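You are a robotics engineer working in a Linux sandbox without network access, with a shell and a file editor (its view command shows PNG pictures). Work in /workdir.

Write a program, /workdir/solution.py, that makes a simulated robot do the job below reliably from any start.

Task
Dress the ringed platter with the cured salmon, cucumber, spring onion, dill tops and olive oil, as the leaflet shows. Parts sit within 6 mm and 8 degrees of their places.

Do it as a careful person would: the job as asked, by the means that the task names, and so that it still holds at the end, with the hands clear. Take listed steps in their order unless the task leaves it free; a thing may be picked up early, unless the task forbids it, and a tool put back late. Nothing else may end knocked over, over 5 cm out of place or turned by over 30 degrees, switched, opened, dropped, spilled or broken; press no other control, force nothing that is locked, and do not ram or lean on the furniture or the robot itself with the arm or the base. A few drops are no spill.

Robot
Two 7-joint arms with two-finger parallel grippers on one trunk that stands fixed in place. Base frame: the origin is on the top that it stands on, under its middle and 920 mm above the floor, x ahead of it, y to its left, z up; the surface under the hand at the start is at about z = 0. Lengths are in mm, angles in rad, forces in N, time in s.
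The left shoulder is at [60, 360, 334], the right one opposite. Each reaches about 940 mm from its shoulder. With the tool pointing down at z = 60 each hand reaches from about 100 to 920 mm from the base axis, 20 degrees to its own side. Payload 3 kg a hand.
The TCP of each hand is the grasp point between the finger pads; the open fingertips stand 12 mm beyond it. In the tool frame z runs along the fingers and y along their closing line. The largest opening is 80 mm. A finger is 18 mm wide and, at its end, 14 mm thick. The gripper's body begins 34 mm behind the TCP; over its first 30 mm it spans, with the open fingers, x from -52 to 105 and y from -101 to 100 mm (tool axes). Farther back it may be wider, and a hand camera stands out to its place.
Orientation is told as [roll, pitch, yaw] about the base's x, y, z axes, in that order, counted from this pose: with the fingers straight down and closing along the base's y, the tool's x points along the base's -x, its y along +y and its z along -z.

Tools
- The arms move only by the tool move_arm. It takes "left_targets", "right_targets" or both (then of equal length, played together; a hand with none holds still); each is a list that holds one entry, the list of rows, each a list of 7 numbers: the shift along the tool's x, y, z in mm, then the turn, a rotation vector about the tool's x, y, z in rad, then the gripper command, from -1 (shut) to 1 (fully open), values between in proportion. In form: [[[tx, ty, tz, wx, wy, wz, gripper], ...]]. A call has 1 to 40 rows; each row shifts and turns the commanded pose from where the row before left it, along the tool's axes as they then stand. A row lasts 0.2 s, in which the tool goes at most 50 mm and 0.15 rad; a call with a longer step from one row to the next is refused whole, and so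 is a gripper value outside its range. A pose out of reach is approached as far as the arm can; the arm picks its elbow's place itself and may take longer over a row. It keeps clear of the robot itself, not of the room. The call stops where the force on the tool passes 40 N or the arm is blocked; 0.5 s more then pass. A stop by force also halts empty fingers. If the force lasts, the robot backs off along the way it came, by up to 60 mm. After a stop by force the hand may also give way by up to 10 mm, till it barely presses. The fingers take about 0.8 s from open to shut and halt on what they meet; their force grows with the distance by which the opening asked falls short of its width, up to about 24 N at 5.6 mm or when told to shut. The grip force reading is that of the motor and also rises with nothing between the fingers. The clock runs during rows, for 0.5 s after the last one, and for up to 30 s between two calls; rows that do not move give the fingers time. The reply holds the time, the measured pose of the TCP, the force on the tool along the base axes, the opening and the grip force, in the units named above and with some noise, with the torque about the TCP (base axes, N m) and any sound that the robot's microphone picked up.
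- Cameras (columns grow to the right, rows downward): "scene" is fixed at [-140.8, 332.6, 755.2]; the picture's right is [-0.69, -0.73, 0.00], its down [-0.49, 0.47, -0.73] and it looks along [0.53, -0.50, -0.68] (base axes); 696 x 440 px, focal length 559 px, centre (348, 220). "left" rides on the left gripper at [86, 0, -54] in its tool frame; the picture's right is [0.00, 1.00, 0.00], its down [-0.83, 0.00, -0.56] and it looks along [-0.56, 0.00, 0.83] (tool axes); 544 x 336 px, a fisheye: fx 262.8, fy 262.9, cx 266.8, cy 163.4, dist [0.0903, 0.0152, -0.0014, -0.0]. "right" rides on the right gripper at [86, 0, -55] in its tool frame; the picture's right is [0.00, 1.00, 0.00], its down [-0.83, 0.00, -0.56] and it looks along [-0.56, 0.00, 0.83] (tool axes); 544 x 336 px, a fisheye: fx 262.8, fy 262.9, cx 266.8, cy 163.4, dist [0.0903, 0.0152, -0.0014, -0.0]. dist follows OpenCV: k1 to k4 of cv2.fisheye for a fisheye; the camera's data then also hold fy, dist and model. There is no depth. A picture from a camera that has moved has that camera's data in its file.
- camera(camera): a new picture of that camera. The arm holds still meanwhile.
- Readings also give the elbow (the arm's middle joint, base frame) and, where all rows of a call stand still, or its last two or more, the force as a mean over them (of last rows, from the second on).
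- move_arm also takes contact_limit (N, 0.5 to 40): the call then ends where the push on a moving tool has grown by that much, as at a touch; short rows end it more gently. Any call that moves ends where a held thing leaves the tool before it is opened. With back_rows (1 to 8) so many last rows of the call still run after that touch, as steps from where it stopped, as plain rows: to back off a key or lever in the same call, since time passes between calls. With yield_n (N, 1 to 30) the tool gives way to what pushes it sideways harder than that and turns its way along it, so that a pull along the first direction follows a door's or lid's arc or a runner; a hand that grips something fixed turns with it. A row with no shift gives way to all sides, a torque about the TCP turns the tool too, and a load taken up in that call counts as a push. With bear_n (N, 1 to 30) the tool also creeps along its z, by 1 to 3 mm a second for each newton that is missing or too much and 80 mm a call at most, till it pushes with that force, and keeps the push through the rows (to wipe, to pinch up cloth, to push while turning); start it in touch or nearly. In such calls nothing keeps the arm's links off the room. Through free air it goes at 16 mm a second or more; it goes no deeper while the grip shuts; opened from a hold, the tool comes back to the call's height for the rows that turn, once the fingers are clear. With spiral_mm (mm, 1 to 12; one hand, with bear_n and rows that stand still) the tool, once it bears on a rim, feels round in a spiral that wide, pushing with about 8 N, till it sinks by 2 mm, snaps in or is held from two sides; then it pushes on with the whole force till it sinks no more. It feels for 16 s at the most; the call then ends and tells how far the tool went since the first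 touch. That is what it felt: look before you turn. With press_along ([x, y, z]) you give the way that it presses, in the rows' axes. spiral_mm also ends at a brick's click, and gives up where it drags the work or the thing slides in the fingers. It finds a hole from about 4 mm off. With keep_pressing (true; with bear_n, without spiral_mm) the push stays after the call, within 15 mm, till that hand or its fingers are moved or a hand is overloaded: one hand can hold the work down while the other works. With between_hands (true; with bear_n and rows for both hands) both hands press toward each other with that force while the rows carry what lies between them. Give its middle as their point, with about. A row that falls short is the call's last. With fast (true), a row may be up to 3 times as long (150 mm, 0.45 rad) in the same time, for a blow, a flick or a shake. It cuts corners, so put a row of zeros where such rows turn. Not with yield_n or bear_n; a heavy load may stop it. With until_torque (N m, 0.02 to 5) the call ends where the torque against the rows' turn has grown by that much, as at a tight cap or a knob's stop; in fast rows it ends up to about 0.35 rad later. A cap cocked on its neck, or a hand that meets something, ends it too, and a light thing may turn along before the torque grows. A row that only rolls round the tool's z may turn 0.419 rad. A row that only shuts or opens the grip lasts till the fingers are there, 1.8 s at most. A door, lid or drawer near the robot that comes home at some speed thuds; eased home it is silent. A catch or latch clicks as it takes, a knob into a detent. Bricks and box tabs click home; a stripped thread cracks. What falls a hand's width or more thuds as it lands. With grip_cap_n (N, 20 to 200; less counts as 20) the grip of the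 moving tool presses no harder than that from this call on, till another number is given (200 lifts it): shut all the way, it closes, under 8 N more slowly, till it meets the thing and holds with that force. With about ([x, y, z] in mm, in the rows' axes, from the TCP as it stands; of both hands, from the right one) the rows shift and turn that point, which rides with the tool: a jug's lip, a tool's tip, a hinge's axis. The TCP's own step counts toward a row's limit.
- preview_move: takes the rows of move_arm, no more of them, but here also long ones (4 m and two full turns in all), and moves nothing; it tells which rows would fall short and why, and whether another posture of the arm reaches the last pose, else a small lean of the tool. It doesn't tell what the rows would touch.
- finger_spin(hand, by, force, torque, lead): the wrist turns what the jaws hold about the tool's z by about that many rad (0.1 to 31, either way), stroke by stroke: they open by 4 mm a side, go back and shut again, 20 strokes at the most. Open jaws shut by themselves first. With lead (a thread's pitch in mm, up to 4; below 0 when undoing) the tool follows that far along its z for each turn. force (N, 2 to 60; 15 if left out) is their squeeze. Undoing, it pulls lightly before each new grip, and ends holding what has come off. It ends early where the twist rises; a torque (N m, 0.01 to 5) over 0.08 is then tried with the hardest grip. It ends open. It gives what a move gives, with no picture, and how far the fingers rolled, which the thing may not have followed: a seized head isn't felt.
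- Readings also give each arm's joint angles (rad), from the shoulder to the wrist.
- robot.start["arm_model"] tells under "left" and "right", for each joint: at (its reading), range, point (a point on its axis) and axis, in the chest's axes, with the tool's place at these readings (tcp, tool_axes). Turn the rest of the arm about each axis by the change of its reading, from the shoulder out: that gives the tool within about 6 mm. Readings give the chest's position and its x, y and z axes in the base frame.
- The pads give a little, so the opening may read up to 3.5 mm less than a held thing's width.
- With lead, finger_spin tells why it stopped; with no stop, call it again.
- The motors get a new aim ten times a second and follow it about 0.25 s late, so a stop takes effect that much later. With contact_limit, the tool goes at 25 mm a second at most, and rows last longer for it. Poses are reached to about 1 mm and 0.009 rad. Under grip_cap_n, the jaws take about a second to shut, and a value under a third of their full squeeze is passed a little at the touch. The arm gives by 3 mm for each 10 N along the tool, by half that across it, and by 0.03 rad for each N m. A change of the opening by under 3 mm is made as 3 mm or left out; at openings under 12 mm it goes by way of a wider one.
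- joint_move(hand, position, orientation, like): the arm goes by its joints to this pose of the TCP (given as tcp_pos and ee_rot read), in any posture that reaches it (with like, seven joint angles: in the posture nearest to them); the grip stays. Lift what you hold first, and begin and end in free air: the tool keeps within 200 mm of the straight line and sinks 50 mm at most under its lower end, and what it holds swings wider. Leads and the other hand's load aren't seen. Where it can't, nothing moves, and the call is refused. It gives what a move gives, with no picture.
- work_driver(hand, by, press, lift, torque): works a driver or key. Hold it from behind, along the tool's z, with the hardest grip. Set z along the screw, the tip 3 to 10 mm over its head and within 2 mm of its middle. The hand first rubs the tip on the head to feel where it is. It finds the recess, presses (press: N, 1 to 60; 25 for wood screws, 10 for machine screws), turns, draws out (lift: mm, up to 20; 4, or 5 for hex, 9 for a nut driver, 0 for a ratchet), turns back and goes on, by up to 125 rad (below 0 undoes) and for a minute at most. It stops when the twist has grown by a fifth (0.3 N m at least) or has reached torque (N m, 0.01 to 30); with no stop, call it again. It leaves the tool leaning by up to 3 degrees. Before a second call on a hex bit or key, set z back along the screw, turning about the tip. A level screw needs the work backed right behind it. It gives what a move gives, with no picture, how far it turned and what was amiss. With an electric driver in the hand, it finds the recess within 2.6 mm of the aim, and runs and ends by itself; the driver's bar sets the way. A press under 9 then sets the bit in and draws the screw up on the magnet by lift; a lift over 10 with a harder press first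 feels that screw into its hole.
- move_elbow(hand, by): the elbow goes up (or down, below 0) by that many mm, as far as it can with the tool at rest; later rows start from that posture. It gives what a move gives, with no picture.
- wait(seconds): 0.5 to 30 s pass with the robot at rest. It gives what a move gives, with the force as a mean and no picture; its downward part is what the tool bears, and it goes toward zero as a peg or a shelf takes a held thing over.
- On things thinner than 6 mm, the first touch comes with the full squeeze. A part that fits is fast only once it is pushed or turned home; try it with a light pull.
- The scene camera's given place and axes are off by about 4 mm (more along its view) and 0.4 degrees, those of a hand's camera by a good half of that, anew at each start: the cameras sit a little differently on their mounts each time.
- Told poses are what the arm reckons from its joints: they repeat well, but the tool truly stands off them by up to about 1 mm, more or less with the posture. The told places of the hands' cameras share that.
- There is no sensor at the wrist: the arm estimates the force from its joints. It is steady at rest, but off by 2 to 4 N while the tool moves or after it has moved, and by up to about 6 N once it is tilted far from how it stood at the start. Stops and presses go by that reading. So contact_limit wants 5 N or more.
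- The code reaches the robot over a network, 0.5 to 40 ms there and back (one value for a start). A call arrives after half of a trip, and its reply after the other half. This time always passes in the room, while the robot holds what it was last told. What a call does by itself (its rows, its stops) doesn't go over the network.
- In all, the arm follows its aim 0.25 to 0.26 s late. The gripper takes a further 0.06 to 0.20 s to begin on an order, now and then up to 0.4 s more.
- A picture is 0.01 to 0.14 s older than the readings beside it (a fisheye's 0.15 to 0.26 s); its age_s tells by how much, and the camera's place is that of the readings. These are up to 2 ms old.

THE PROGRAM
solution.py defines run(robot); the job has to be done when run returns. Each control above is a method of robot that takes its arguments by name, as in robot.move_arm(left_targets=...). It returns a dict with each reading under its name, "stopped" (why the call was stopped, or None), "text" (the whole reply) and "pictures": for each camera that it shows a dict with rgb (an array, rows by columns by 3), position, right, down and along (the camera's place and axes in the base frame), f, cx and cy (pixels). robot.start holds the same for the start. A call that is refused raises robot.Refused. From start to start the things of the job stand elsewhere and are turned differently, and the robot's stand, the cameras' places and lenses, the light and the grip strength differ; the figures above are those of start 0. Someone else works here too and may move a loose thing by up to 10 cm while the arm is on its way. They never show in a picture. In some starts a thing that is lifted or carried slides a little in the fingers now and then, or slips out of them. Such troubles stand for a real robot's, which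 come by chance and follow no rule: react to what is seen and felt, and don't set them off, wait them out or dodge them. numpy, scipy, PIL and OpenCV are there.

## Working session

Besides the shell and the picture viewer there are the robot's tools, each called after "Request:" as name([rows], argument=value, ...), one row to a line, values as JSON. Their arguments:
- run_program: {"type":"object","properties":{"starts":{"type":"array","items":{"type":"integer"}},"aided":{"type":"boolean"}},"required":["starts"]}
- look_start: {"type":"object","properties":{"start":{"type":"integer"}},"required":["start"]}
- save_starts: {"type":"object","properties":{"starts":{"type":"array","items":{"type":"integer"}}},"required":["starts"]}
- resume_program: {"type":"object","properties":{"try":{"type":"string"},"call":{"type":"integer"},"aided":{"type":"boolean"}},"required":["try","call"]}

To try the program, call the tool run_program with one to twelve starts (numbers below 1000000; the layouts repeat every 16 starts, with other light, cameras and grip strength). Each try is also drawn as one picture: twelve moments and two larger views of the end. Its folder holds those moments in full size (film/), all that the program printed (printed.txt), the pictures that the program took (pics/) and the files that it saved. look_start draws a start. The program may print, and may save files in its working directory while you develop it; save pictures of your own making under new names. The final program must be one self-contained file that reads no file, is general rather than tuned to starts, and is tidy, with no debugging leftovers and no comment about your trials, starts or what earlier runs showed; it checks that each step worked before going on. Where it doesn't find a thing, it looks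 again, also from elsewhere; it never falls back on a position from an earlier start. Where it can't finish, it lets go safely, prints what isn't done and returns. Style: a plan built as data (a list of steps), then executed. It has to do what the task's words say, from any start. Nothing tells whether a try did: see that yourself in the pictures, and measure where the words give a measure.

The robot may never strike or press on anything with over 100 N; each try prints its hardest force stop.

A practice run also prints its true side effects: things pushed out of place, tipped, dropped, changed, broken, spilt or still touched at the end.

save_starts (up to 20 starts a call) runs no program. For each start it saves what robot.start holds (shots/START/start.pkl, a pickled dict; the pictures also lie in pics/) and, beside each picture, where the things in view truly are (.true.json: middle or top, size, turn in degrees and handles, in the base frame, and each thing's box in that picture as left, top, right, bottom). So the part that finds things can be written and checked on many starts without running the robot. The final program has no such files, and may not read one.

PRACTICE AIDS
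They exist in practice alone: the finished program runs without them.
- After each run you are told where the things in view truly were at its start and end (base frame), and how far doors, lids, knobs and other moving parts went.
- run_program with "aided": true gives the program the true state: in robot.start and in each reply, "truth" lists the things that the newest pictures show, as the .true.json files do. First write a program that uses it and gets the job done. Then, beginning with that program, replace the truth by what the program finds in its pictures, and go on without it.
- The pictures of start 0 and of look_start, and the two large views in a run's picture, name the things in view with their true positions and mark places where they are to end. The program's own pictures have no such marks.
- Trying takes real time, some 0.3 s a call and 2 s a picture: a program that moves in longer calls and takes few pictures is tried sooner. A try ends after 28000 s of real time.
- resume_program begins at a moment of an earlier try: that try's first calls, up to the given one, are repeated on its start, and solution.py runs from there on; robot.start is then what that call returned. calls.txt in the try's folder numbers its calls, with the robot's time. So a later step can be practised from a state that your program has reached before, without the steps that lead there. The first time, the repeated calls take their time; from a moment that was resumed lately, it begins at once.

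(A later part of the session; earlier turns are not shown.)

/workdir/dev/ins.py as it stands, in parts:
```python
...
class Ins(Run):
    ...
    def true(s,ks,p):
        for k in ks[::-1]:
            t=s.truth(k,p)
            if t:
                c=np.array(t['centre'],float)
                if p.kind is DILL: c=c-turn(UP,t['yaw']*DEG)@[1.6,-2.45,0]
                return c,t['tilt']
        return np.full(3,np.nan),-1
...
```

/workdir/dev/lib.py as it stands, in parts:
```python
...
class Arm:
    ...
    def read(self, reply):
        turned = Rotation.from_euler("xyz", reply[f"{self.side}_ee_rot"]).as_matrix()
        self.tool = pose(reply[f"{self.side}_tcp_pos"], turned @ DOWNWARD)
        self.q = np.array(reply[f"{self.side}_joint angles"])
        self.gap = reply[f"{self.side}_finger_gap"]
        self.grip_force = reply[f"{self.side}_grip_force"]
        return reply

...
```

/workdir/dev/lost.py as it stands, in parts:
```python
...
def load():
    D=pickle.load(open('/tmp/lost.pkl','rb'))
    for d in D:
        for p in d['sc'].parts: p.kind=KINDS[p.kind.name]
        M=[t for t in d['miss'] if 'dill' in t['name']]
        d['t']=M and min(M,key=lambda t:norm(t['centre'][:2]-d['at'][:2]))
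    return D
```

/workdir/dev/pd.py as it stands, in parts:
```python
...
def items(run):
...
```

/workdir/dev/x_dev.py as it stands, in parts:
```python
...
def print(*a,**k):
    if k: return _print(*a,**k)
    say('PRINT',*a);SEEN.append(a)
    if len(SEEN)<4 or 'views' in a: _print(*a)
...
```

Request:
run_program(starts=[232,233,234,235,236,237,238,239,240,241,242,243])

```text
start 232: the program ran to its end; ended at 1435 s after 1110 calls; force stops 0; side effects: none; picture: runs/066_start232/film.png
truly, at the start (base frame, mm): ringed platter middle [350.0, -170.0, 7.0], turned -90.0 degrees; cucumber cup middle [203.0, 76.0, 21.0], turned 11.0 degrees; salmon roll middle [191.0, -461.0, 19.0], turned -120.0 degrees; dill top middle [512.0, -97.0, 6.0], turned 22.0 degrees; cucumber ribbon curl middle [620.0, 89.0, 14.0], turned 120.0 degrees; spring onion brush middle [498.0, 112.0, 37.0], turned -88.0 degrees; cucumber cup middle [425.0, -1.0, 13.0], turned 41.0 degrees; salmon roll middle [510.0, -307.0, 15.0], turned 73.0 degrees; dill top middle [391.0, 90.0, 6.0], turned 115.0 degrees; cucumber ribbon curl middle [304.0, 36.0, 22.0], turned -94.0 degrees; spring onion brush middle [500.0, 48.0, 37.0], turned -88.0 degrees; cucumber cup middle [175.0, -147.0, 13.0], turned -26.0 degrees; salmon roll middle [454.0, -426.0, 15.0], turned 60.0 degrees; dill top middle [501.0, -185.0, 6.0], turned -20.0 degrees; cucumber ribbon curl middle [188.0, -270.0, 14.0], turned -155.0 degrees; spring onion brush middle [503.0, -16.0, 37.0], turned -88.0 degrees
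truly, at the end (base frame, mm): ringed platter middle [350.0, -170.0, 7.0], turned -90.0 degrees; cucumber cup middle [318.0, -110.0, 22.0], turned -5.0 degrees; salmon roll middle [318.0, -228.0, 33.0], turned -154.0 degrees; dill top middle [313.0, -113.0, 54.0], turned -131.0 degrees; cucumber ribbon curl middle [385.0, -229.0, 23.0], turned -18.0 degrees; spring onion brush middle [384.0, -230.0, 41.0], turned -133.0 degrees; cucumber cup middle [420.0, -167.0, 22.0], turned 31.0 degrees; salmon roll middle [419.0, -168.0, 33.0], turned 107.0 degrees; dill top middle [313.0, -226.0, 54.0], turned -160.0 degrees; cucumber ribbon curl middle [384.0, -111.0, 23.0], turned -95.0 degrees; spring onion brush middle [282.0, -170.0, 41.0], turned 76.0 degrees; cucumber cup middle [317.0, -228.0, 22.0], turned -32.0 degrees; salmon roll middle [317.0, -111.0, 33.0], turned 108.0 degrees; dill top middle [414.0, -165.0, 54.0], turned -180.0 degrees; cucumber ribbon curl middle [282.0, -169.0, 23.0], turned -24.0 degrees; spring onion brush middle [384.0, -111.0, 41.0], turned -80.0 degrees
the cucumber cup on ring 3: the cucumber cup is not where it was
227 views 1542 s

start 233: the program ran to its end; ended at 1712 s after 1326 calls; force stops 0; side effects: none; picture: runs/066_start233/film.png
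truly, at the start (base frame, mm): ringed platter middle [350.0, -220.0, 7.0], turned -90.0 degrees; cucumber cup middle [212.0, 59.0, 21.0], turned -90.0 degrees; salmon roll middle [510.0, -367.0, 15.0], turned -37.0 degrees; dill top middle [598.0, 102.0, 6.0], turned 103.0 degrees; cucumber ribbon curl middle [389.0, -32.0, 14.0], turned 86.0 degrees; spring onion brush middle [495.0, 38.0, 37.0], turned -90.0 degrees; cucumber cup middle [176.0, -227.0, 13.0], turned -109.0 degrees; salmon roll middle [191.0, -299.0, 15.0], turned -73.0 degrees; dill top middle [466.0, 70.0, 22.0], turned 31.0 degrees; cucumber ribbon curl middle [313.0, -13.0, 19.0], turned 60.0 degrees; spring onion brush middle [495.0, -26.0, 37.0], turned -90.0 degrees; cucumber cup middle [212.0, -69.0, 21.0], turned -40.0 degrees; salmon roll middle [277.0, -538.0, 14.0], turned -179.0 degrees; dill top middle [596.0, 14.0, 6.0], turned -180.0 degrees; cucumber ribbon curl middle [516.0, -184.0, 14.0], turned 109.0 degrees; spring onion brush middle [495.0, -90.0, 37.0], turned -90.0 degrees
truly, at the end (base frame, mm): ringed platter middle [350.0, -220.0, 7.0], turned -90.0 degrees; cucumber cup middle [318.0, -278.0, 22.0], turned 21.0 degrees; salmon roll middle [416.0, -215.0, 33.0], turned -5.0 degrees; dill top middle [313.0, -276.0, 54.0], turned -160.0 degrees; cucumber ribbon curl middle [384.0, -162.0, 23.0], turned 50.0 degrees; spring onion brush middle [383.0, -278.0, 41.0], turned -113.0 degrees; cucumber cup middle [417.0, -217.0, 22.0], turned 59.0 degrees; salmon roll middle [316.0, -161.0, 33.0], turned -60.0 degrees; dill top middle [414.0, -213.0, 54.0], turned 146.0 degrees; cucumber ribbon curl middle [284.0, -220.0, 23.0], turned 49.0 degrees; spring onion brush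 middle [283.0, -220.0, 41.0], turned 64.0 degrees; cucumber cup middle [318.0, -161.0, 22.0], turned -25.0 degrees; salmon roll middle [318.0, -277.0, 33.0], turned -164.0 degrees; dill top middle [311.0, -162.0, 54.0], turned -139.0 degrees; cucumber ribbon curl middle [384.0, -278.0, 23.0], turned 137.0 degrees; spring onion brush middle [385.0, -163.0, 41.0], turned -108.0 degrees
229 views 1881 s

start 234: the program ran to its end; ended at 1387 s after 1071 calls; force stops 0; side effects: none; picture: runs/066_start234/film.png
truly, at the start (base frame, mm): ringed platter middle [350.0, -120.0, 7.0], turned -90.0 degrees; cucumber cup middle [269.0, 145.0, 21.0], turned 144.0 degrees; salmon roll middle [500.0, -215.0, 15.0], turned -93.0 degrees; dill top middle [624.0, 143.0, 6.0], turned -67.0 degrees; cucumber ribbon curl middle [348.0, 132.0, 14.0], turned 114.0 degrees; spring onion brush middle [506.0, 143.0, 37.0], turned -88.0 degrees; cucumber cup middle [168.0, 8.0, 18.0], turned 116.0 degrees; salmon roll middle [354.0, -317.0, 23.0], turned 174.0 degrees; dill top middle [418.0, 125.0, 6.0], turned 13.0 degrees; cucumber ribbon curl middle [516.0, -99.0, 14.0], turned 142.0 degrees; spring onion brush middle [509.0, 79.0, 37.0], turned -88.0 degrees; cucumber cup middle [186.0, -146.0, 13.0], turned -37.0 degrees; salmon roll middle [490.0, -288.0, 15.0], turned -11.0 degrees; dill top middle [403.0, 64.0, 6.0], turned -83.0 degrees; cucumber ribbon curl middle [271.0, 55.0, 22.0], turned 34.0 degrees; spring onion brush middle [511.0, 15.0, 37.0], turned -88.0 degrees
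truly, at the end (base frame, mm): ringed platter middle [350.0, -120.0, 7.0], turned -90.0 degrees; cucumber cup middle [319.0, -177.0, 22.0], turned 97.0 degrees; salmon roll middle [419.0, -119.0, 33.0], turned -63.0 degrees; dill top middle [314.0, -179.0, 54.0], turned -150.0 degrees; cucumber ribbon curl middle [383.0, -178.0, 23.0], turned 78.0 degrees; spring onion brush middle [383.0, -179.0, 41.0], turned -102.0 degrees; cucumber cup middle [317.0, -60.0, 22.0], turned 99.0 degrees; salmon roll middle [318.0, -60.0, 33.0], turned -118.0 degrees; dill top middle [313.0, -60.0, 54.0], turned -141.0 degrees; cucumber ribbon curl middle [384.0, -62.0, 23.0], turned 177.0 degrees; spring onion brush middle [282.0, -121.0, 41.0], turned -82.0 degrees; cucumber cup middle [419.0, -118.0, 22.0], turned 53.0 degrees; salmon roll middle [319.0, -179.0, 33.0], turned 16.0 degrees; dill top middle [414.0, -119.0, 54.0], turned -147.0 degrees; cucumber ribbon curl middle [282.0, -120.0, 23.0], turned -4.0 degrees; spring onion brush middle [384.0, -61.0, 41.0], turned -101.0 degrees
216 views 1487 s

start 235: the program ran to its end; ended at 1519 s after 1173 calls; force stops 0; side effects: none; picture: runs/066_start235/film.png
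truly, at the start (base frame, mm): ringed platter middle [350.0, -220.0, 7.0], turned -90.0 degrees; cucumber cup middle [196.0, 31.0, 21.0], turned -169.0 degrees; salmon roll middle [350.0, -542.0, 14.0], turned 3.0 degrees; dill top middle [573.0, 15.0, 6.0], turned 115.0 degrees; cucumber ribbon curl middle [353.0, 33.0, 14.0], turned -81.0 degrees; spring onion brush middle [495.0, 38.0, 37.0], turned -90.0 degrees; cucumber cup middle [276.0, 9.0, 21.0], turned 79.0 degrees; salmon roll middle [171.0, -457.0, 15.0], turned 14.0 degrees; dill top middle [440.0, -62.0, 6.0], turned 118.0 degrees; cucumber ribbon curl middle [200.0, -157.0, 14.0], turned 91.0 degrees; spring onion brush middle [495.0, -26.0, 37.0], turned -90.0 degrees; cucumber cup middle [362.0, -41.0, 13.0], turned 128.0 degrees; salmon roll middle [462.0, -452.0, 15.0], turned -171.0 degrees; dill top middle [423.0, 42.0, 6.0], turned 20.0 degrees; cucumber ribbon curl middle [273.0, -69.0, 22.0], turned 50.0 degrees; spring onion brush middle [495.0, -90.0, 37.0], turned -90.0 degrees
truly, at the end (base frame, mm): ringed platter middle [350.0, -220.0, 7.0], turned -90.0 degrees; cucumber cup middle [317.0, -277.0, 22.0], turned -45.0 degrees; salmon roll middle [317.0, -277.0, 33.0], turned 142.0 degrees; dill top middle [312.0, -276.0, 54.0], turned -161.0 degrees; cucumber ribbon curl middle [384.0, -279.0, 23.0], turned -150.0 degrees; spring onion brush middle [385.0, -279.0, 41.0], turned -106.0 degrees; cucumber cup middle [318.0, -160.0, 22.0], turned 15.0 degrees; salmon roll middle [318.0, -161.0, 33.0], turned 48.0 degrees; dill top middle [415.0, -222.0, 54.0], turned -120.0 degrees; cucumber ribbon curl middle [281.0, -219.0, 23.0], turned 126.0 degrees; spring onion brush middle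 [283.0, -219.0, 41.0], turned 90.0 degrees; cucumber cup middle [420.0, -218.0, 22.0], turned 89.0 degrees; salmon roll middle [420.0, -219.0, 33.0], turned -145.0 degrees; dill top middle [313.0, -163.0, 54.0], turned -141.0 degrees; cucumber ribbon curl middle [385.0, -161.0, 23.0], turned 8.0 degrees; spring onion brush middle [386.0, -161.0, 41.0], turned -108.0 degrees
227 views 1598 s

start 236: the program ran to its end; ended at 1551 s after 1200 calls; force stops 0; side effects: none; picture: runs/066_start236/film.png
truly, at the start (base frame, mm): ringed platter middle [350.0, -120.0, 7.0], turned -90.0 degrees; cucumber cup middle [200.0, 109.0, 21.0], turned -49.0 degrees; salmon roll middle [507.0, -298.0, 15.0], turned 121.0 degrees; dill top middle [516.0, 168.0, 6.0], turned 99.0 degrees; cucumber ribbon curl middle [380.0, 63.0, 14.0], turned -10.0 degrees; spring onion brush middle [462.0, 175.0, 37.0], turned -93.0 degrees; cucumber cup middle [173.0, -143.0, 13.0], turned -145.0 degrees; salmon roll middle [171.0, -268.0, 15.0], turned -4.0 degrees; dill top middle [516.0, -126.0, 6.0], turned 144.0 degrees; cucumber ribbon curl middle [299.0, 79.0, 22.0], turned 3.0 degrees; spring onion brush middle [458.0, 111.0, 37.0], turned -93.0 degrees; cucumber cup middle [287.0, 150.0, 21.0], turned 56.0 degrees; salmon roll middle [412.0, -271.0, 23.0], turned 45.0 degrees; dill top middle [384.0, 148.0, 6.0], turned -38.0 degrees; cucumber ribbon curl middle [189.0, -61.0, 14.0], turned 24.0 degrees; spring onion brush middle [455.0, 47.0, 37.0], turned -93.0 degrees
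truly, at the end (base frame, mm): ringed platter middle [350.0, -120.0, 7.0], turned -90.0 degrees; cucumber cup middle [319.0, -177.0, 22.0], turned -98.0 degrees; salmon roll middle [318.0, -177.0, 33.0], turned 149.0 degrees; dill top middle [314.0, -174.0, 54.0], turned 159.0 degrees; cucumber ribbon curl middle [384.0, -61.0, 23.0], turned 24.0 degrees; spring onion brush middle [384.0, -181.0, 41.0], turned -141.0 degrees; cucumber cup middle [319.0, -60.0, 22.0], turned -25.0 degrees; salmon roll middle [318.0, -61.0, 33.0], turned 38.0 degrees; dill top middle [415.0, -120.0, 54.0], turned -139.0 degrees; cucumber ribbon curl middle [384.0, -179.0, 23.0], turned -39.0 degrees; spring onion brush middle [283.0, -121.0, 41.0], turned -89.0 degrees; cucumber cup middle [421.0, -118.0, 22.0], turned 25.0 degrees; salmon roll middle [419.0, -119.0, 33.0], turned 49.0 degrees; dill top middle [314.0, -63.0, 54.0], turned -141.0 degrees; cucumber ribbon curl middle [283.0, -120.0, 23.0], turned -8.0 degrees; spring onion brush middle [385.0, -61.0, 41.0], turned -92.0 degrees
248 views 1655 s

start 237: the program ran to its end; ended at 1422 s after 1111 calls; force stops 0; side effects: none; picture: runs/066_start237/film.png
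truly, at the start (base frame, mm): ringed platter middle [350.0, -120.0, 7.0], turned -90.0 degrees; cucumber cup middle [212.0, 159.0, 21.0], turned -90.0 degrees; salmon roll middle [183.0, -313.0, 23.0], turned -119.0 degrees; dill top middle [596.0, 86.0, 6.0], turned 79.0 degrees; cucumber ribbon curl middle [420.0, 134.0, 14.0], turned 51.0 degrees; spring onion brush middle [495.0, 138.0, 37.0], turned -90.0 degrees; cucumber cup middle [212.0, 95.0, 21.0], turned -65.0 degrees; salmon roll middle [426.0, -305.0, 15.0], turned 102.0 degrees; dill top middle [339.0, 148.0, 6.0], turned 43.0 degrees; cucumber ribbon curl middle [394.0, 53.0, 14.0], turned -173.0 degrees; spring onion brush middle [495.0, 74.0, 37.0], turned -90.0 degrees; cucumber cup middle [189.0, -72.0, 13.0], turned -80.0 degrees; salmon roll middle [512.0, -102.0, 15.0], turned 33.0 degrees; dill top middle [612.0, 193.0, 6.0], turned 138.0 degrees; cucumber ribbon curl middle [320.0, 43.0, 18.0], turned -99.0 degrees; spring onion brush middle [495.0, 10.0, 37.0], turned -90.0 degrees
truly, at the end (base frame, mm): ringed platter middle [350.0, -120.0, 7.0], turned -90.0 degrees; cucumber cup middle [318.0, -176.0, 22.0], turned -146.0 degrees; salmon roll middle [317.0, -177.0, 33.0], turned 179.0 degrees; dill top middle [413.0, -116.0, 54.0], turned -179.0 degrees; cucumber ribbon curl middle [383.0, -179.0, 23.0], turned 56.0 degrees; spring onion brush middle [383.0, -178.0, 41.0], turned -100.0 degrees; cucumber cup middle [318.0, -60.0, 22.0], turned -77.0 degrees; salmon roll middle [319.0, -61.0, 33.0], turned 149.0 degrees; dill top middle [315.0, -63.0, 54.0], turned -140.0 degrees; cucumber ribbon curl middle [383.0, -61.0, 23.0], turned 179.0 degrees; spring onion brush middle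 [282.0, -121.0, 41.0], turned -79.0 degrees; cucumber cup middle [419.0, -119.0, 22.0], turned -137.0 degrees; salmon roll middle [418.0, -118.0, 33.0], turned 72.0 degrees; dill top middle [312.0, -175.0, 54.0], turned -159.0 degrees; cucumber ribbon curl middle [283.0, -121.0, 23.0], turned -100.0 degrees; spring onion brush middle [382.0, -61.0, 41.0], turned -70.0 degrees
the salmon roll on ring 5: the right arm refused a move: it found no way there; nothing moved
216 views 1527 s

start 238: the program ran to its end; ended at 1659 s after 1219 calls; force stops 0; side effects: none; picture: runs/066_start238/film.png
truly, at the start (base frame, mm): ringed platter middle [350.0, -170.0, 7.0], turned -90.0 degrees; cucumber cup middle [212.0, 109.0, 21.0], turned -90.0 degrees; salmon roll middle [171.0, -335.0, 15.0], turned 32.0 degrees; dill top middle [537.0, 42.0, 6.0], turned -31.0 degrees; cucumber ribbon curl middle [273.0, 109.0, 22.0], turned -90.0 degrees; spring onion brush middle [495.0, 88.0, 37.0], turned -90.0 degrees; cucumber cup middle [176.0, -6.0, 21.0], turned 72.0 degrees; salmon roll middle [180.0, -445.0, 15.0], turned 158.0 degrees; dill top middle [680.0, 84.0, 6.0], turned -67.0 degrees; cucumber ribbon curl middle [321.0, 10.0, 18.0], turned -15.0 degrees; spring onion brush middle [495.0, 24.0, 37.0], turned -90.0 degrees; cucumber cup middle [411.0, 39.0, 13.0], turned -31.0 degrees; salmon roll middle [360.0, -433.0, 23.0], turned -172.0 degrees; dill top middle [454.0, 135.0, 6.0], turned 173.0 degrees; cucumber ribbon curl middle [178.0, -157.0, 14.0], turned -107.0 degrees; spring onion brush middle [495.0, -40.0, 37.0], turned -90.0 degrees
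truly, at the end (base frame, mm): ringed platter middle [350.0, -170.0, 7.0], turned -90.0 degrees; cucumber cup middle [317.0, -228.0, 22.0], turned 50.0 degrees; salmon roll middle [420.0, -168.0, 33.0], turned 51.0 degrees; dill top middle [415.0, -165.0, 54.0], turned 180.0 degrees; cucumber ribbon curl middle [384.0, -229.0, 23.0], turned -145.0 degrees; spring onion brush middle [384.0, -228.0, 41.0], turned -86.0 degrees; cucumber cup middle [318.0, -110.0, 22.0], turned -166.0 degrees; salmon roll middle [317.0, -227.0, 33.0], turned -103.0 degrees; dill top middle [312.0, -227.0, 54.0], turned -150.0 degrees; cucumber ribbon curl middle [384.0, -110.0, 23.0], turned 49.0 degrees; spring onion brush middle [282.0, -171.0, 41.0], turned 80.0 degrees; cucumber cup middle [421.0, -168.0, 22.0], turned -33.0 degrees; salmon roll middle [318.0, -111.0, 33.0], turned 96.0 degrees; dill top middle [313.0, -112.0, 54.0], turned -140.0 degrees; cucumber ribbon curl middle [283.0, -170.0, 23.0], turned -83.0 degrees; spring onion brush middle [385.0, -111.0, 41.0], turned -104.0 degrees
the salmon roll on ring 1: the salmon roll is not where it was
the salmon roll on ring 3: no clear way for the right arm
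250 views 1742 s

start 239: the program ran to its end; ended at 1577 s after 1158 calls; force stops 0; side effects: none; picture: runs/066_start239/film.png
truly, at the start (base frame, mm): ringed platter middle [350.0, -120.0, 7.0], turned -90.0 degrees; cucumber cup middle [212.0, 159.0, 21.0], turned -90.0 degrees; salmon roll middle [489.0, -283.0, 15.0], turned -1.0 degrees; dill top middle [593.0, 116.0, 6.0], turned 75.0 degrees; cucumber ribbon curl middle [280.0, 130.0, 22.0], turned -177.0 degrees; spring onion brush middle [498.0, 138.0, 37.0], turned -89.0 degrees; cucumber cup middle [386.0, 153.0, 13.0], turned 90.0 degrees; salmon roll middle [260.0, -343.0, 23.0], turned -169.0 degrees; dill top middle [397.0, 70.0, 6.0], turned 69.0 degrees; cucumber ribbon curl middle [180.0, -173.0, 14.0], turned 61.0 degrees; spring onion brush middle [499.0, 74.0, 37.0], turned -89.0 degrees; cucumber cup middle [187.0, 45.0, 21.0], turned 44.0 degrees; salmon roll middle [444.0, -300.0, 15.0], turned 175.0 degrees; dill top middle [525.0, -221.0, 6.0], turned -118.0 degrees; cucumber ribbon curl middle [312.0, 47.0, 20.0], turned -11.0 degrees; spring onion brush middle [501.0, 10.0, 37.0], turned -89.0 degrees
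truly, at the end (base frame, mm): ringed platter middle [350.0, -120.0, 7.0], turned -90.0 degrees; cucumber cup middle [318.0, -178.0, 22.0], turned -135.0 degrees; salmon roll middle [420.0, -119.0, 33.0], turned -1.0 degrees; dill top middle [312.0, -180.0, 54.0], turned -150.0 degrees; cucumber ribbon curl middle [384.0, -62.0, 23.0], turned -173.0 degrees; spring onion brush middle [384.0, -179.0, 41.0], turned -113.0 degrees; cucumber cup middle [421.0, -119.0, 22.0], turned 82.0 degrees; salmon roll middle [317.0, -179.0, 33.0], turned 83.0 degrees; dill top middle [313.0, -62.0, 54.0], turned -131.0 degrees; cucumber ribbon curl middle [282.0, -121.0, 23.0], turned -101.0 degrees; spring onion brush middle [281.0, -121.0, 41.0], turned -77.0 degrees; cucumber cup middle [318.0, -60.0, 22.0], turned 103.0 degrees; salmon roll middle [319.0, -61.0, 33.0], turned -150.0 degrees; dill top middle [416.0, -117.0, 54.0], turned 180.0 degrees; cucumber ribbon curl middle [384.0, -179.0, 23.0], turned -68.0 degrees; spring onion brush middle [384.0, -61.0, 41.0], turned -71.0 degrees
the cucumber curl on ring 2: the cucumber curl is not where it was
222 views 1708 s

start 240: the program ran to its end; ended at 1550 s after 1210 calls; force stops 0; side effects: none; picture: runs/066_start240/film.png
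truly, at the start (base frame, mm): ringed platter middle [350.0, -220.0, 7.0], turned -90.0 degrees; cucumber cup middle [212.0, 59.0, 21.0], turned -90.0 degrees; salmon roll middle [254.0, -463.0, 23.0], turned -114.0 degrees; dill top middle [574.0, 72.0, 6.0], turned 127.0 degrees; cucumber ribbon curl middle [411.0, 10.0, 14.0], turned 14.0 degrees; spring onion brush middle [495.0, 38.0, 37.0], turned -90.0 degrees; cucumber cup middle [322.0, -66.0, 17.0], turned -176.0 degrees; salmon roll middle [186.0, -335.0, 14.0], turned 8.0 degrees; dill top middle [501.0, -139.0, 6.0], turned 79.0 degrees; cucumber ribbon curl middle [193.0, -112.0, 19.0], turned 158.0 degrees; spring onion brush middle [495.0, -26.0, 37.0], turned -90.0 degrees; cucumber cup middle [181.0, -247.0, 13.0], turned 95.0 degrees; salmon roll middle [469.0, -391.0, 15.0], turned 18.0 degrees; dill top middle [493.0, -328.0, 6.0], turned 35.0 degrees; cucumber ribbon curl middle [345.0, -1.0, 14.0], turned 5.0 degrees; spring onion brush middle [495.0, -90.0, 37.0], turned -90.0 degrees
truly, at the end (base frame, mm): ringed platter middle [350.0, -220.0, 7.0], turned -90.0 degrees; cucumber cup middle [319.0, -278.0, 22.0], turned 5.0 degrees; salmon roll middle [317.0, -278.0, 33.0], turned -1.0 degrees; dill top middle [312.0, -277.0, 54.0], turned -161.0 degrees; cucumber ribbon curl middle [384.0, -279.0, 23.0], turned -11.0 degrees; spring onion brush middle [385.0, -280.0, 41.0], turned -101.0 degrees; cucumber cup middle [421.0, -220.0, 22.0], turned 174.0 degrees; salmon roll middle [319.0, -161.0, 33.0], turned 175.0 degrees; dill top middle [417.0, -221.0, 54.0], turned -151.0 degrees; cucumber ribbon curl middle [283.0, -220.0, 23.0], turned -111.0 degrees; spring onion brush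 middle [284.0, -220.0, 41.0], turned 69.0 degrees; cucumber cup middle [319.0, -160.0, 22.0], turned -158.0 degrees; salmon roll middle [421.0, -221.0, 33.0], turned 37.0 degrees; dill top middle [316.0, -163.0, 54.0], turned -141.0 degrees; cucumber ribbon curl middle [385.0, -162.0, 23.0], turned -8.0 degrees; spring onion brush middle [386.0, -162.0, 41.0], turned -104.0 degrees
229 views 1650 s

start 241: the program ran to its end; ended at 1308 s after 1018 calls; force stops 0; side effects: none; picture: runs/066_start241/film.png
truly, at the start (base frame, mm): ringed platter middle [350.0, -120.0, 7.0], turned -90.0 degrees; cucumber cup middle [175.0, -95.0, 13.0], turned -100.0 degrees; salmon roll middle [248.0, -438.0, 15.0], turned 76.0 degrees; dill top middle [548.0, 189.0, 6.0], turned 168.0 degrees; cucumber ribbon curl middle [273.0, 159.0, 22.0], turned -90.0 degrees; spring onion brush middle [495.0, 138.0, 37.0], turned -90.0 degrees; cucumber cup middle [190.0, 149.0, 21.0], turned -101.0 degrees; salmon roll middle [203.0, -200.0, 15.0], turned -179.0 degrees; dill top middle [393.0, 139.0, 6.0], turned 6.0 degrees; cucumber ribbon curl middle [337.0, 94.0, 14.0], turned -174.0 degrees; spring onion brush middle [495.0, 74.0, 37.0], turned -90.0 degrees; cucumber cup middle [420.0, 41.0, 13.0], turned -56.0 degrees; salmon roll middle [242.0, -323.0, 23.0], turned -83.0 degrees; dill top middle [512.0, -203.0, 6.0], turned -102.0 degrees; cucumber ribbon curl middle [378.0, -281.0, 22.0], turned 80.0 degrees; spring onion brush middle [495.0, 10.0, 37.0], turned -90.0 degrees
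truly, at the end (base frame, mm): ringed platter middle [350.0, -120.0, 7.0], turned -90.0 degrees; cucumber cup middle [318.0, -60.0, 22.0], turned 172.0 degrees; salmon roll middle [317.0, -177.0, 33.0], turned 123.0 degrees; dill top middle [314.0, -174.0, 54.0], turned 160.0 degrees; cucumber ribbon curl middle [383.0, -178.0, 23.0], turned -149.0 degrees; spring onion brush middle [383.0, -178.0, 41.0], turned -104.0 degrees; cucumber cup middle [319.0, -177.0, 22.0], turned -147.0 degrees; salmon roll middle [419.0, -118.0, 33.0], turned -154.0 degrees; dill top middle [312.0, -62.0, 54.0], turned -140.0 degrees; cucumber ribbon curl middle [384.0, -61.0, 23.0], turned -132.0 degrees; spring onion brush middle [282.0, -120.0, 41.0], turned -88.0 degrees; cucumber cup middle [419.0, -118.0, 22.0], turned -75.0 degrees; salmon roll middle [317.0, -61.0, 33.0], turned -26.0 degrees; dill top middle [414.0, -120.0, 54.0], turned -131.0 degrees; cucumber ribbon curl middle [281.0, -120.0, 23.0], turned 60.0 degrees; spring onion brush middle [383.0, -61.0, 41.0], turned -83.0 degrees
209 views 1427 s

start 242: the program ran to its end; ended at 1694 s after 1240 calls; force stops 0; side effects: none; picture: runs/066_start242/film.png
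truly, at the start (base frame, mm): ringed platter middle [350.0, -70.0, 7.0], turned -90.0 degrees; cucumber cup middle [212.0, 209.0, 21.0], turned -90.0 degrees; salmon roll middle [175.0, -121.0, 15.0], turned 57.0 degrees; dill top middle [621.0, 189.0, 6.0], turned -107.0 degrees; cucumber ribbon curl middle [189.0, -42.0, 14.0], turned 118.0 degrees; spring onion brush middle [477.0, 207.0, 37.0], turned -88.0 degrees; cucumber cup middle [380.0, 193.0, 13.0], turned -138.0 degrees; salmon roll middle [413.0, -228.0, 14.0], turned -81.0 degrees; dill top middle [504.0, -18.0, 6.0], turned 155.0 degrees; cucumber ribbon curl middle [273.0, 145.0, 22.0], turned -20.0 degrees; spring onion brush middle [479.0, 143.0, 37.0], turned -88.0 degrees; cucumber cup middle [212.0, 81.0, 21.0], turned -40.0 degrees; salmon roll middle [495.0, -94.0, 15.0], turned 44.0 degrees; dill top middle [504.0, -151.0, 6.0], turned -12.0 degrees; cucumber ribbon curl middle [273.0, 81.0, 22.0], turned 50.0 degrees; spring onion brush middle [481.0, 79.0, 37.0], turned -88.0 degrees
truly, at the end (base frame, mm): ringed platter middle [350.0, -70.0, 7.0], turned -90.0 degrees; cucumber cup middle [319.0, -11.0, 22.0], turned -129.0 degrees; salmon roll middle [318.0, -11.0, 33.0], turned 97.0 degrees; dill top middle [312.0, -129.0, 54.0], turned -146.0 degrees; cucumber ribbon curl middle [282.0, -70.0, 23.0], turned 88.0 degrees; spring onion brush middle [385.0, -128.0, 41.0], turned -101.0 degrees; cucumber cup middle [318.0, -127.0, 22.0], turned -159.0 degrees; salmon roll middle [317.0, -128.0, 33.0], turned 179.0 degrees; dill top middle [418.0, -71.0, 54.0], turned -140.0 degrees; cucumber ribbon curl middle [385.0, -128.0, 23.0], turned -65.0 degrees; spring onion brush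 middle [283.0, -71.0, 41.0], turned -99.0 degrees; cucumber cup middle [421.0, -68.0, 22.0], turned -84.0 degrees; salmon roll middle [420.0, -69.0, 33.0], turned 51.0 degrees; dill top middle [313.0, -12.0, 54.0], turned -141.0 degrees; cucumber ribbon curl middle [385.0, -12.0, 23.0], turned 63.0 degrees; spring onion brush middle [386.0, -12.0, 41.0], turned -87.0 degrees
243 views 1811 s

start 243: the program ran to its end; ended at 1356 s after 1019 calls; force stops 0; side effects: none; picture: runs/066_start243/film.png
truly, at the start (base frame, mm): ringed platter middle [346.0, -125.0, 7.0], turned -90.0 degrees; cucumber cup middle [424.0, 61.0, 13.0], turned 153.0 degrees; salmon roll middle [481.0, -317.0, 15.0], turned -171.0 degrees; dill top middle [588.0, 167.0, 6.0], turned -166.0 degrees; cucumber ribbon curl middle [432.0, 153.0, 14.0], turned -95.0 degrees; spring onion brush middle [495.0, 138.0, 37.0], turned -90.0 degrees; cucumber cup middle [212.0, 95.0, 21.0], turned -65.0 degrees; salmon roll middle [235.0, -407.0, 23.0], turned 20.0 degrees; dill top middle [360.0, 98.0, 6.0], turned -152.0 degrees; cucumber ribbon curl middle [313.0, 158.0, 19.0], turned -178.0 degrees; spring onion brush middle [495.0, 74.0, 37.0], turned -90.0 degrees; cucumber cup middle [212.0, 31.0, 21.0], turned -40.0 degrees; salmon roll middle [316.0, -367.0, 23.0], turned -130.0 degrees; dill top middle [356.0, 30.0, 6.0], turned -147.0 degrees; cucumber ribbon curl middle [175.0, -90.0, 14.0], turned -85.0 degrees; spring onion brush middle [495.0, 10.0, 37.0], turned -90.0 degrees
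truly, at the end (base frame, mm): ringed platter middle [346.0, -125.0, 7.0], turned -90.0 degrees; cucumber cup middle [417.0, -123.0, 22.0], turned 170.0 degrees; salmon roll middle [416.0, -124.0, 33.0], turned -141.0 degrees; dill top middle [307.0, -181.0, 54.0], turned -150.0 degrees; cucumber ribbon curl middle [381.0, -184.0, 23.0], turned -102.0 degrees; spring onion brush middle [380.0, -184.0, 41.0], turned -110.0 degrees; cucumber cup middle [314.0, -181.0, 22.0], turned 66.0 degrees; salmon roll middle [312.0, -181.0, 33.0], turned 69.0 degrees; dill top middle [309.0, -65.0, 54.0], turned -150.0 degrees; cucumber ribbon curl middle [278.0, -125.0, 23.0], turned 118.0 degrees; spring onion brush middle [279.0, -125.0, 41.0], turned -89.0 degrees; cucumber cup middle [314.0, -65.0, 22.0], turned -112.0 degrees; salmon roll middle [314.0, -65.0, 33.0], turned -77.0 degrees; dill top middle [412.0, -121.0, 54.0], turned -180.0 degrees; cucumber ribbon curl middle [381.0, -66.0, 23.0], turned -134.0 degrees; spring onion brush middle [380.0, -65.0, 41.0], turned -89.0 degrees
209 views 1580 s
```

```bash
cd /workdir/dev; cat > t87.py <<'E'
import glob,re,sys,pickle
import numpy as np
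np.set_printoptions(precision=1,suppress=True,linewidth=200)
def vec(s): return np.array(s.split(),float)
A=[]
for f in sorted(glob.glob(f'/workdir/runs/{sys.argv[1]}_start*/dev.txt')):
    P=pickle.load(open(f[:-7]+'log.pkl','rb'))[1]['platter'];R={}
    for blk in open(f).read().split('== ')[1:]:
        m=re.match(r'the (\w+ \w+) on ring (\d)',blk)
        if not m or int(m[2])%2==0: continue
        k=int(m[2])-1;o=P[:3,3]+P[:3,:3]@np.array([np.cos(k*np.pi/3),np.sin(k*np.pi/3),0])*68;d=R.setdefault(k,{})
        S=[(vec(x)-o)[:2] for x in re.findall(r'fit measure_seated .*? a[\d.]+ +\w+ \[(.*?)\]',blk)]
        if 'cup' in m[1] and S: d['cup']=S[-1]
        if 'salmon' in m[1] and S: d['sal']=S[-1]
        if 'dill' in m[1] and S:
            d.setdefault('seq',[]).extend(S);r=re.search(r'release (\w+) side (\S+) .* belly (\S+)',blk)
            if r: d['bushy']=(r[1][0],(int(r[2])+int(r[3])+30)%360-210)
            d['m']=re.findall(r'after m(\S+)',blk)
    for k,d in R.items():
        print(f[-11:-8],k,'cup',d['cup'],'sal',d['sal'],'|',*d['seq'],d.get('bushy'),*d['m']);A.append([d['cup'],d['sal'],d['seq'][0],d['seq'][-1]])
print(np.mean(A,0),np.std(A,0))
E
python3 t87.py 066
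```

```text
232 0 cup [0.5 1.3] sal [2.2 2.4] | [2.  1.9] [0.8 1.8] ('r', 142) 0.0
232 2 cup [ 0.4 -0.8] sal [2.  0.6] | [2.3 0.4] [ 1.1 -0.7] ('r', -182) 0.0
232 4 cup [ 1.1 -0.2] sal [3.  0.8] | [1.9 1.1] [2.  0.2] ('l', -10) 0.0
233 0 cup [0.8 1.2] sal [3.3 3.6] | [2.3 3.1] [2.1 2.2] [-1.2  5.5] [-1.   5.7] ('r', -88) 9.1 9.1 0.0
233 2 cup [1.2 0.5] sal [1.  2.2] | [1.2 2.1] [0.5 1. ] ('r', 10) 0.0
233 4 cup [0.8 0.2] sal [3.  1.5] | [2.6 2.4] [1.8 1.7] ('l', -10) 0.0
234 0 cup [0.6 1.6] sal [2.2 1. ] | [0.7 2.1] [1.8 1.8] ('r', 5) 0.0
234 2 cup [1.9 1.1] sal [3.3 3.2] | [1.8 2.1] [3.1 1.3] ('r', 10) 0.0
234 4 cup [0.4 0.3] sal [3.4 0.4] | [2.2 0.2] [2.1 0.5] ('l', -85) 0.0
235 0 cup [1.7 1.5] sal [4.3 1.8] | [3. 2.] [2.9 0.9] ('r', -103) 0.0
235 2 cup [0.7 0.8] sal [2.9 1.5] | [2.4 0.5] [ 0.8 -0. ] ('r', -202) 0.0
235 4 cup [0.2 1.2] sal [3.  1.4] | [2.8 2.4] [0.6 0.5] ('r', -152) 0.0
236 0 cup [1.1 1.1] sal [2.9 1.4] | [2.7 1.8] [1.1 1.1] ('r', -106) 0.0
236 2 cup [0.5 0.8] sal [3.7 1.7] | [3.  1.1] [1.1 2.5] ('r', 10) 0.0
236 4 cup [0.2 0.1] sal [2.6 0.3] | [2.  0.6] [1.1 0.6] ('l', -50) 0.0
237 0 cup [ 0.8 -1.3] sal [0.9 1.2] | [1.4 0.8] [-0.   1.8] ('r', -189) 0.0
237 2 cup [1.2 0.3] sal [3.9 1.1] | [3.3 0.8] [ 2.4 -0.6] ('r', 11) 0.0
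237 4 cup [ 0.8 -0.5] sal [2.1 4. ] | [1.9 2.5] [1.3 1.4] ('l', -9) 0.0
238 0 cup [0.7 1.1] sal [3.3 2.8] | [2.9 2.1] [1.3 2.4] ('r', 89) 0.0
238 2 cup [-0.4  2.1] sal [2.6 1.3] | [1.7 1. ] [0.7 0.4] ('r', 10) 0.0
238 4 cup [0.7 0.4] sal [2.6 1.6] | [1.8 2. ] [1.2 1. ] ('l', -94) 0.0
239 0 cup [0.5 0.5] sal [3.1 1.5] | [2.2 1.2] [2.5 1.9] ('l', -29) 0.0
239 2 cup [0.4 0.9] sal [3.7 0.8] | [2.7 1.6] [3.2 0.8] ('r', 21) 0.0
239 4 cup [0.4 0.5] sal [2.9 1.9] | [2.3 1.9] [0.6 0.8] [-0.1 -0.4] ('l', -117) 9.1 0.0
240 0 cup [0.6 0.5] sal [3.9 0.4] | [3.1 0. ] [3.2 0.2] ('r', 120) 0.0
240 2 cup [0.9 0.7] sal [4.3 0.2] | [ 2.8 -0.3] [ 2.8 -0.9] ('r', 128) 0.0
240 4 cup [1.2 1.1] sal [3.  2.6] | [2.8 2.1] [0.9 1.2] ('l', -10) 0.0
241 0 cup [0.2 1.3] sal [3.7 1.4] | [2.  3.1] [1.8 1.8] ('r', 20) 0.0
241 2 cup [0.7 2. ] sal [3.8 2.4] | [1.6 1.5] [0.8 1.5] ('r', 10) 0.0
241 4 cup [-0.  1.] sal [0.3 1.8] | [1.7 0.6] [0.3 0.2] ('l', -50) 0.0
242 0 cup [2.1 0.1] sal [2.5 1.6] | [1.8 2.5] [1.2 1.5] ('r', -81) 0.0
242 2 cup [ 1.8 -0.1] sal [2.1 2.5] | [1.2 0.4] [1.6 1.5] ('r', 83) 0.0
242 4 cup [1.2 1.2] sal [3.  0.9] | [2.5 2.3] [2.6 0.4] [ 1.5 -0.4] ('r', 0) 9.1 0.0
243 0 cup [ 1.9 -0.1] sal [4.4 1. ] | [3.4 1.5] [3.  0.8] ('l', -30) 0.0
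243 2 cup [0.9 0.1] sal [2.3 1.4] | [2.3 1.8] [2.7 1.7] ('r', 1) 0.0
243 4 cup [0.5 1. ] sal [0.2 3.8] | [0.9 3.8] [-0.3  2.9] ('r', 1) 0.0
[[0.8 0.7]
 [2.8 1.7]
 [2.2 1.6]
 [1.4 1.1]] [[0.6 0.7]
 [1.  1. ]
 [0.7 0.9]
 [1.  1.2]]
```

```bash
cd /workdir; ls start0 start0/pics shots | head -40; python3 - <<'E'
import json,glob
f=sorted(glob.glob('/workdir/shots/*/pics/*scene*.true.json')+glob.glob('/workdir/shots/*/*scene*.true.json'))[0];d=json.load(open(f));print(f)
L=d if isinstance(d,list) else d
print(json.dumps(L)[:1500])
E
```

```text
shots:
0
1
10
11
12
13
14
15
2
3
4
5
6
7
8
9

start0:
pics

start0/pics:
000_left.json
000_left.png
000_right.json
000_right.png
000_scene.json
000_scene.png
/workdir/shots/0/pics/000_scene.true.json
{"time_s": 0.0, "things": [{"name": "ringed platter", "centre": [350.0, -220.0, 7.0], "size": [230.0, 226.0, 14.0], "yaw": -90.0, "tilt": 0, "foot_top_z": [0.0, 14.0], "box": [322, 204, 446, 292]}, {"name": "cucumber cup", "centre": [212.0, 59.0, 21.0], "size": [46.0, 46.0, 26.0], "yaw": -90.0, "tilt": 0, "foot_top_z": [8.0, 34.0], "box": [304, 363, 336, 399]}, {"name": "salmon roll", "centre": [254.0, -463.0, 23.0], "size": [29.0, 28.0, 30.0], "yaw": -114.0, "tilt": 0, "foot_top_z": [8.0, 38.0], "box": [495, 196, 511, 216]}, {"name": "dill top", "centre": [574.0, 72.0, 6.0], "size": [30.0, 32.0, 72.0], "yaw": 127.0, "tilt": 78, "foot_top_z": [-22.0, 34.0], "box": [166, 254, 205, 271]}, {"name": "cucumber ribbon curl", "centre": [411.0, 10.0, 14.0], "size": [45.0, 43.0, 27.0], "yaw": 14.0, "tilt": 0, "foot_top_z": [0.0, 27.0], "box": [253, 277, 279, 306]}, {"name": "spring onion brush", "centre": [495.0, 38.0, 37.0], "size": [16.0, 15.0, 64.0], "yaw": -90.0, "tilt": 0, "foot_top_z": [5.0, 69.0], "box": [215, 249, 227, 272]}, {"name": "cucumber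 cup", "centre": [322.0, -66.0, 17.0], "size": [46.0, 46.0, 26.0], "yaw": -176.0, "tilt": 12, "foot_top_z": [-1.0, 35.0], "box": [318, 281, 347, 310]}, {"name": "salmon roll", "centre": [186.0, -335.0, 14.0], "size": [29.0, 28.0, 30.0], "yaw": 8.0, "tilt": 90, "foot_top_z": [-4.0, 32.0], "box": [483, 250, 504, 270]}, {"name": "dill top", "centre": [501.0, -139.0, 6.0], "size": [30.0, 32.0, 72.0], "yaw": 79.0, "tilt": 78, "foot_top_z": [-
```

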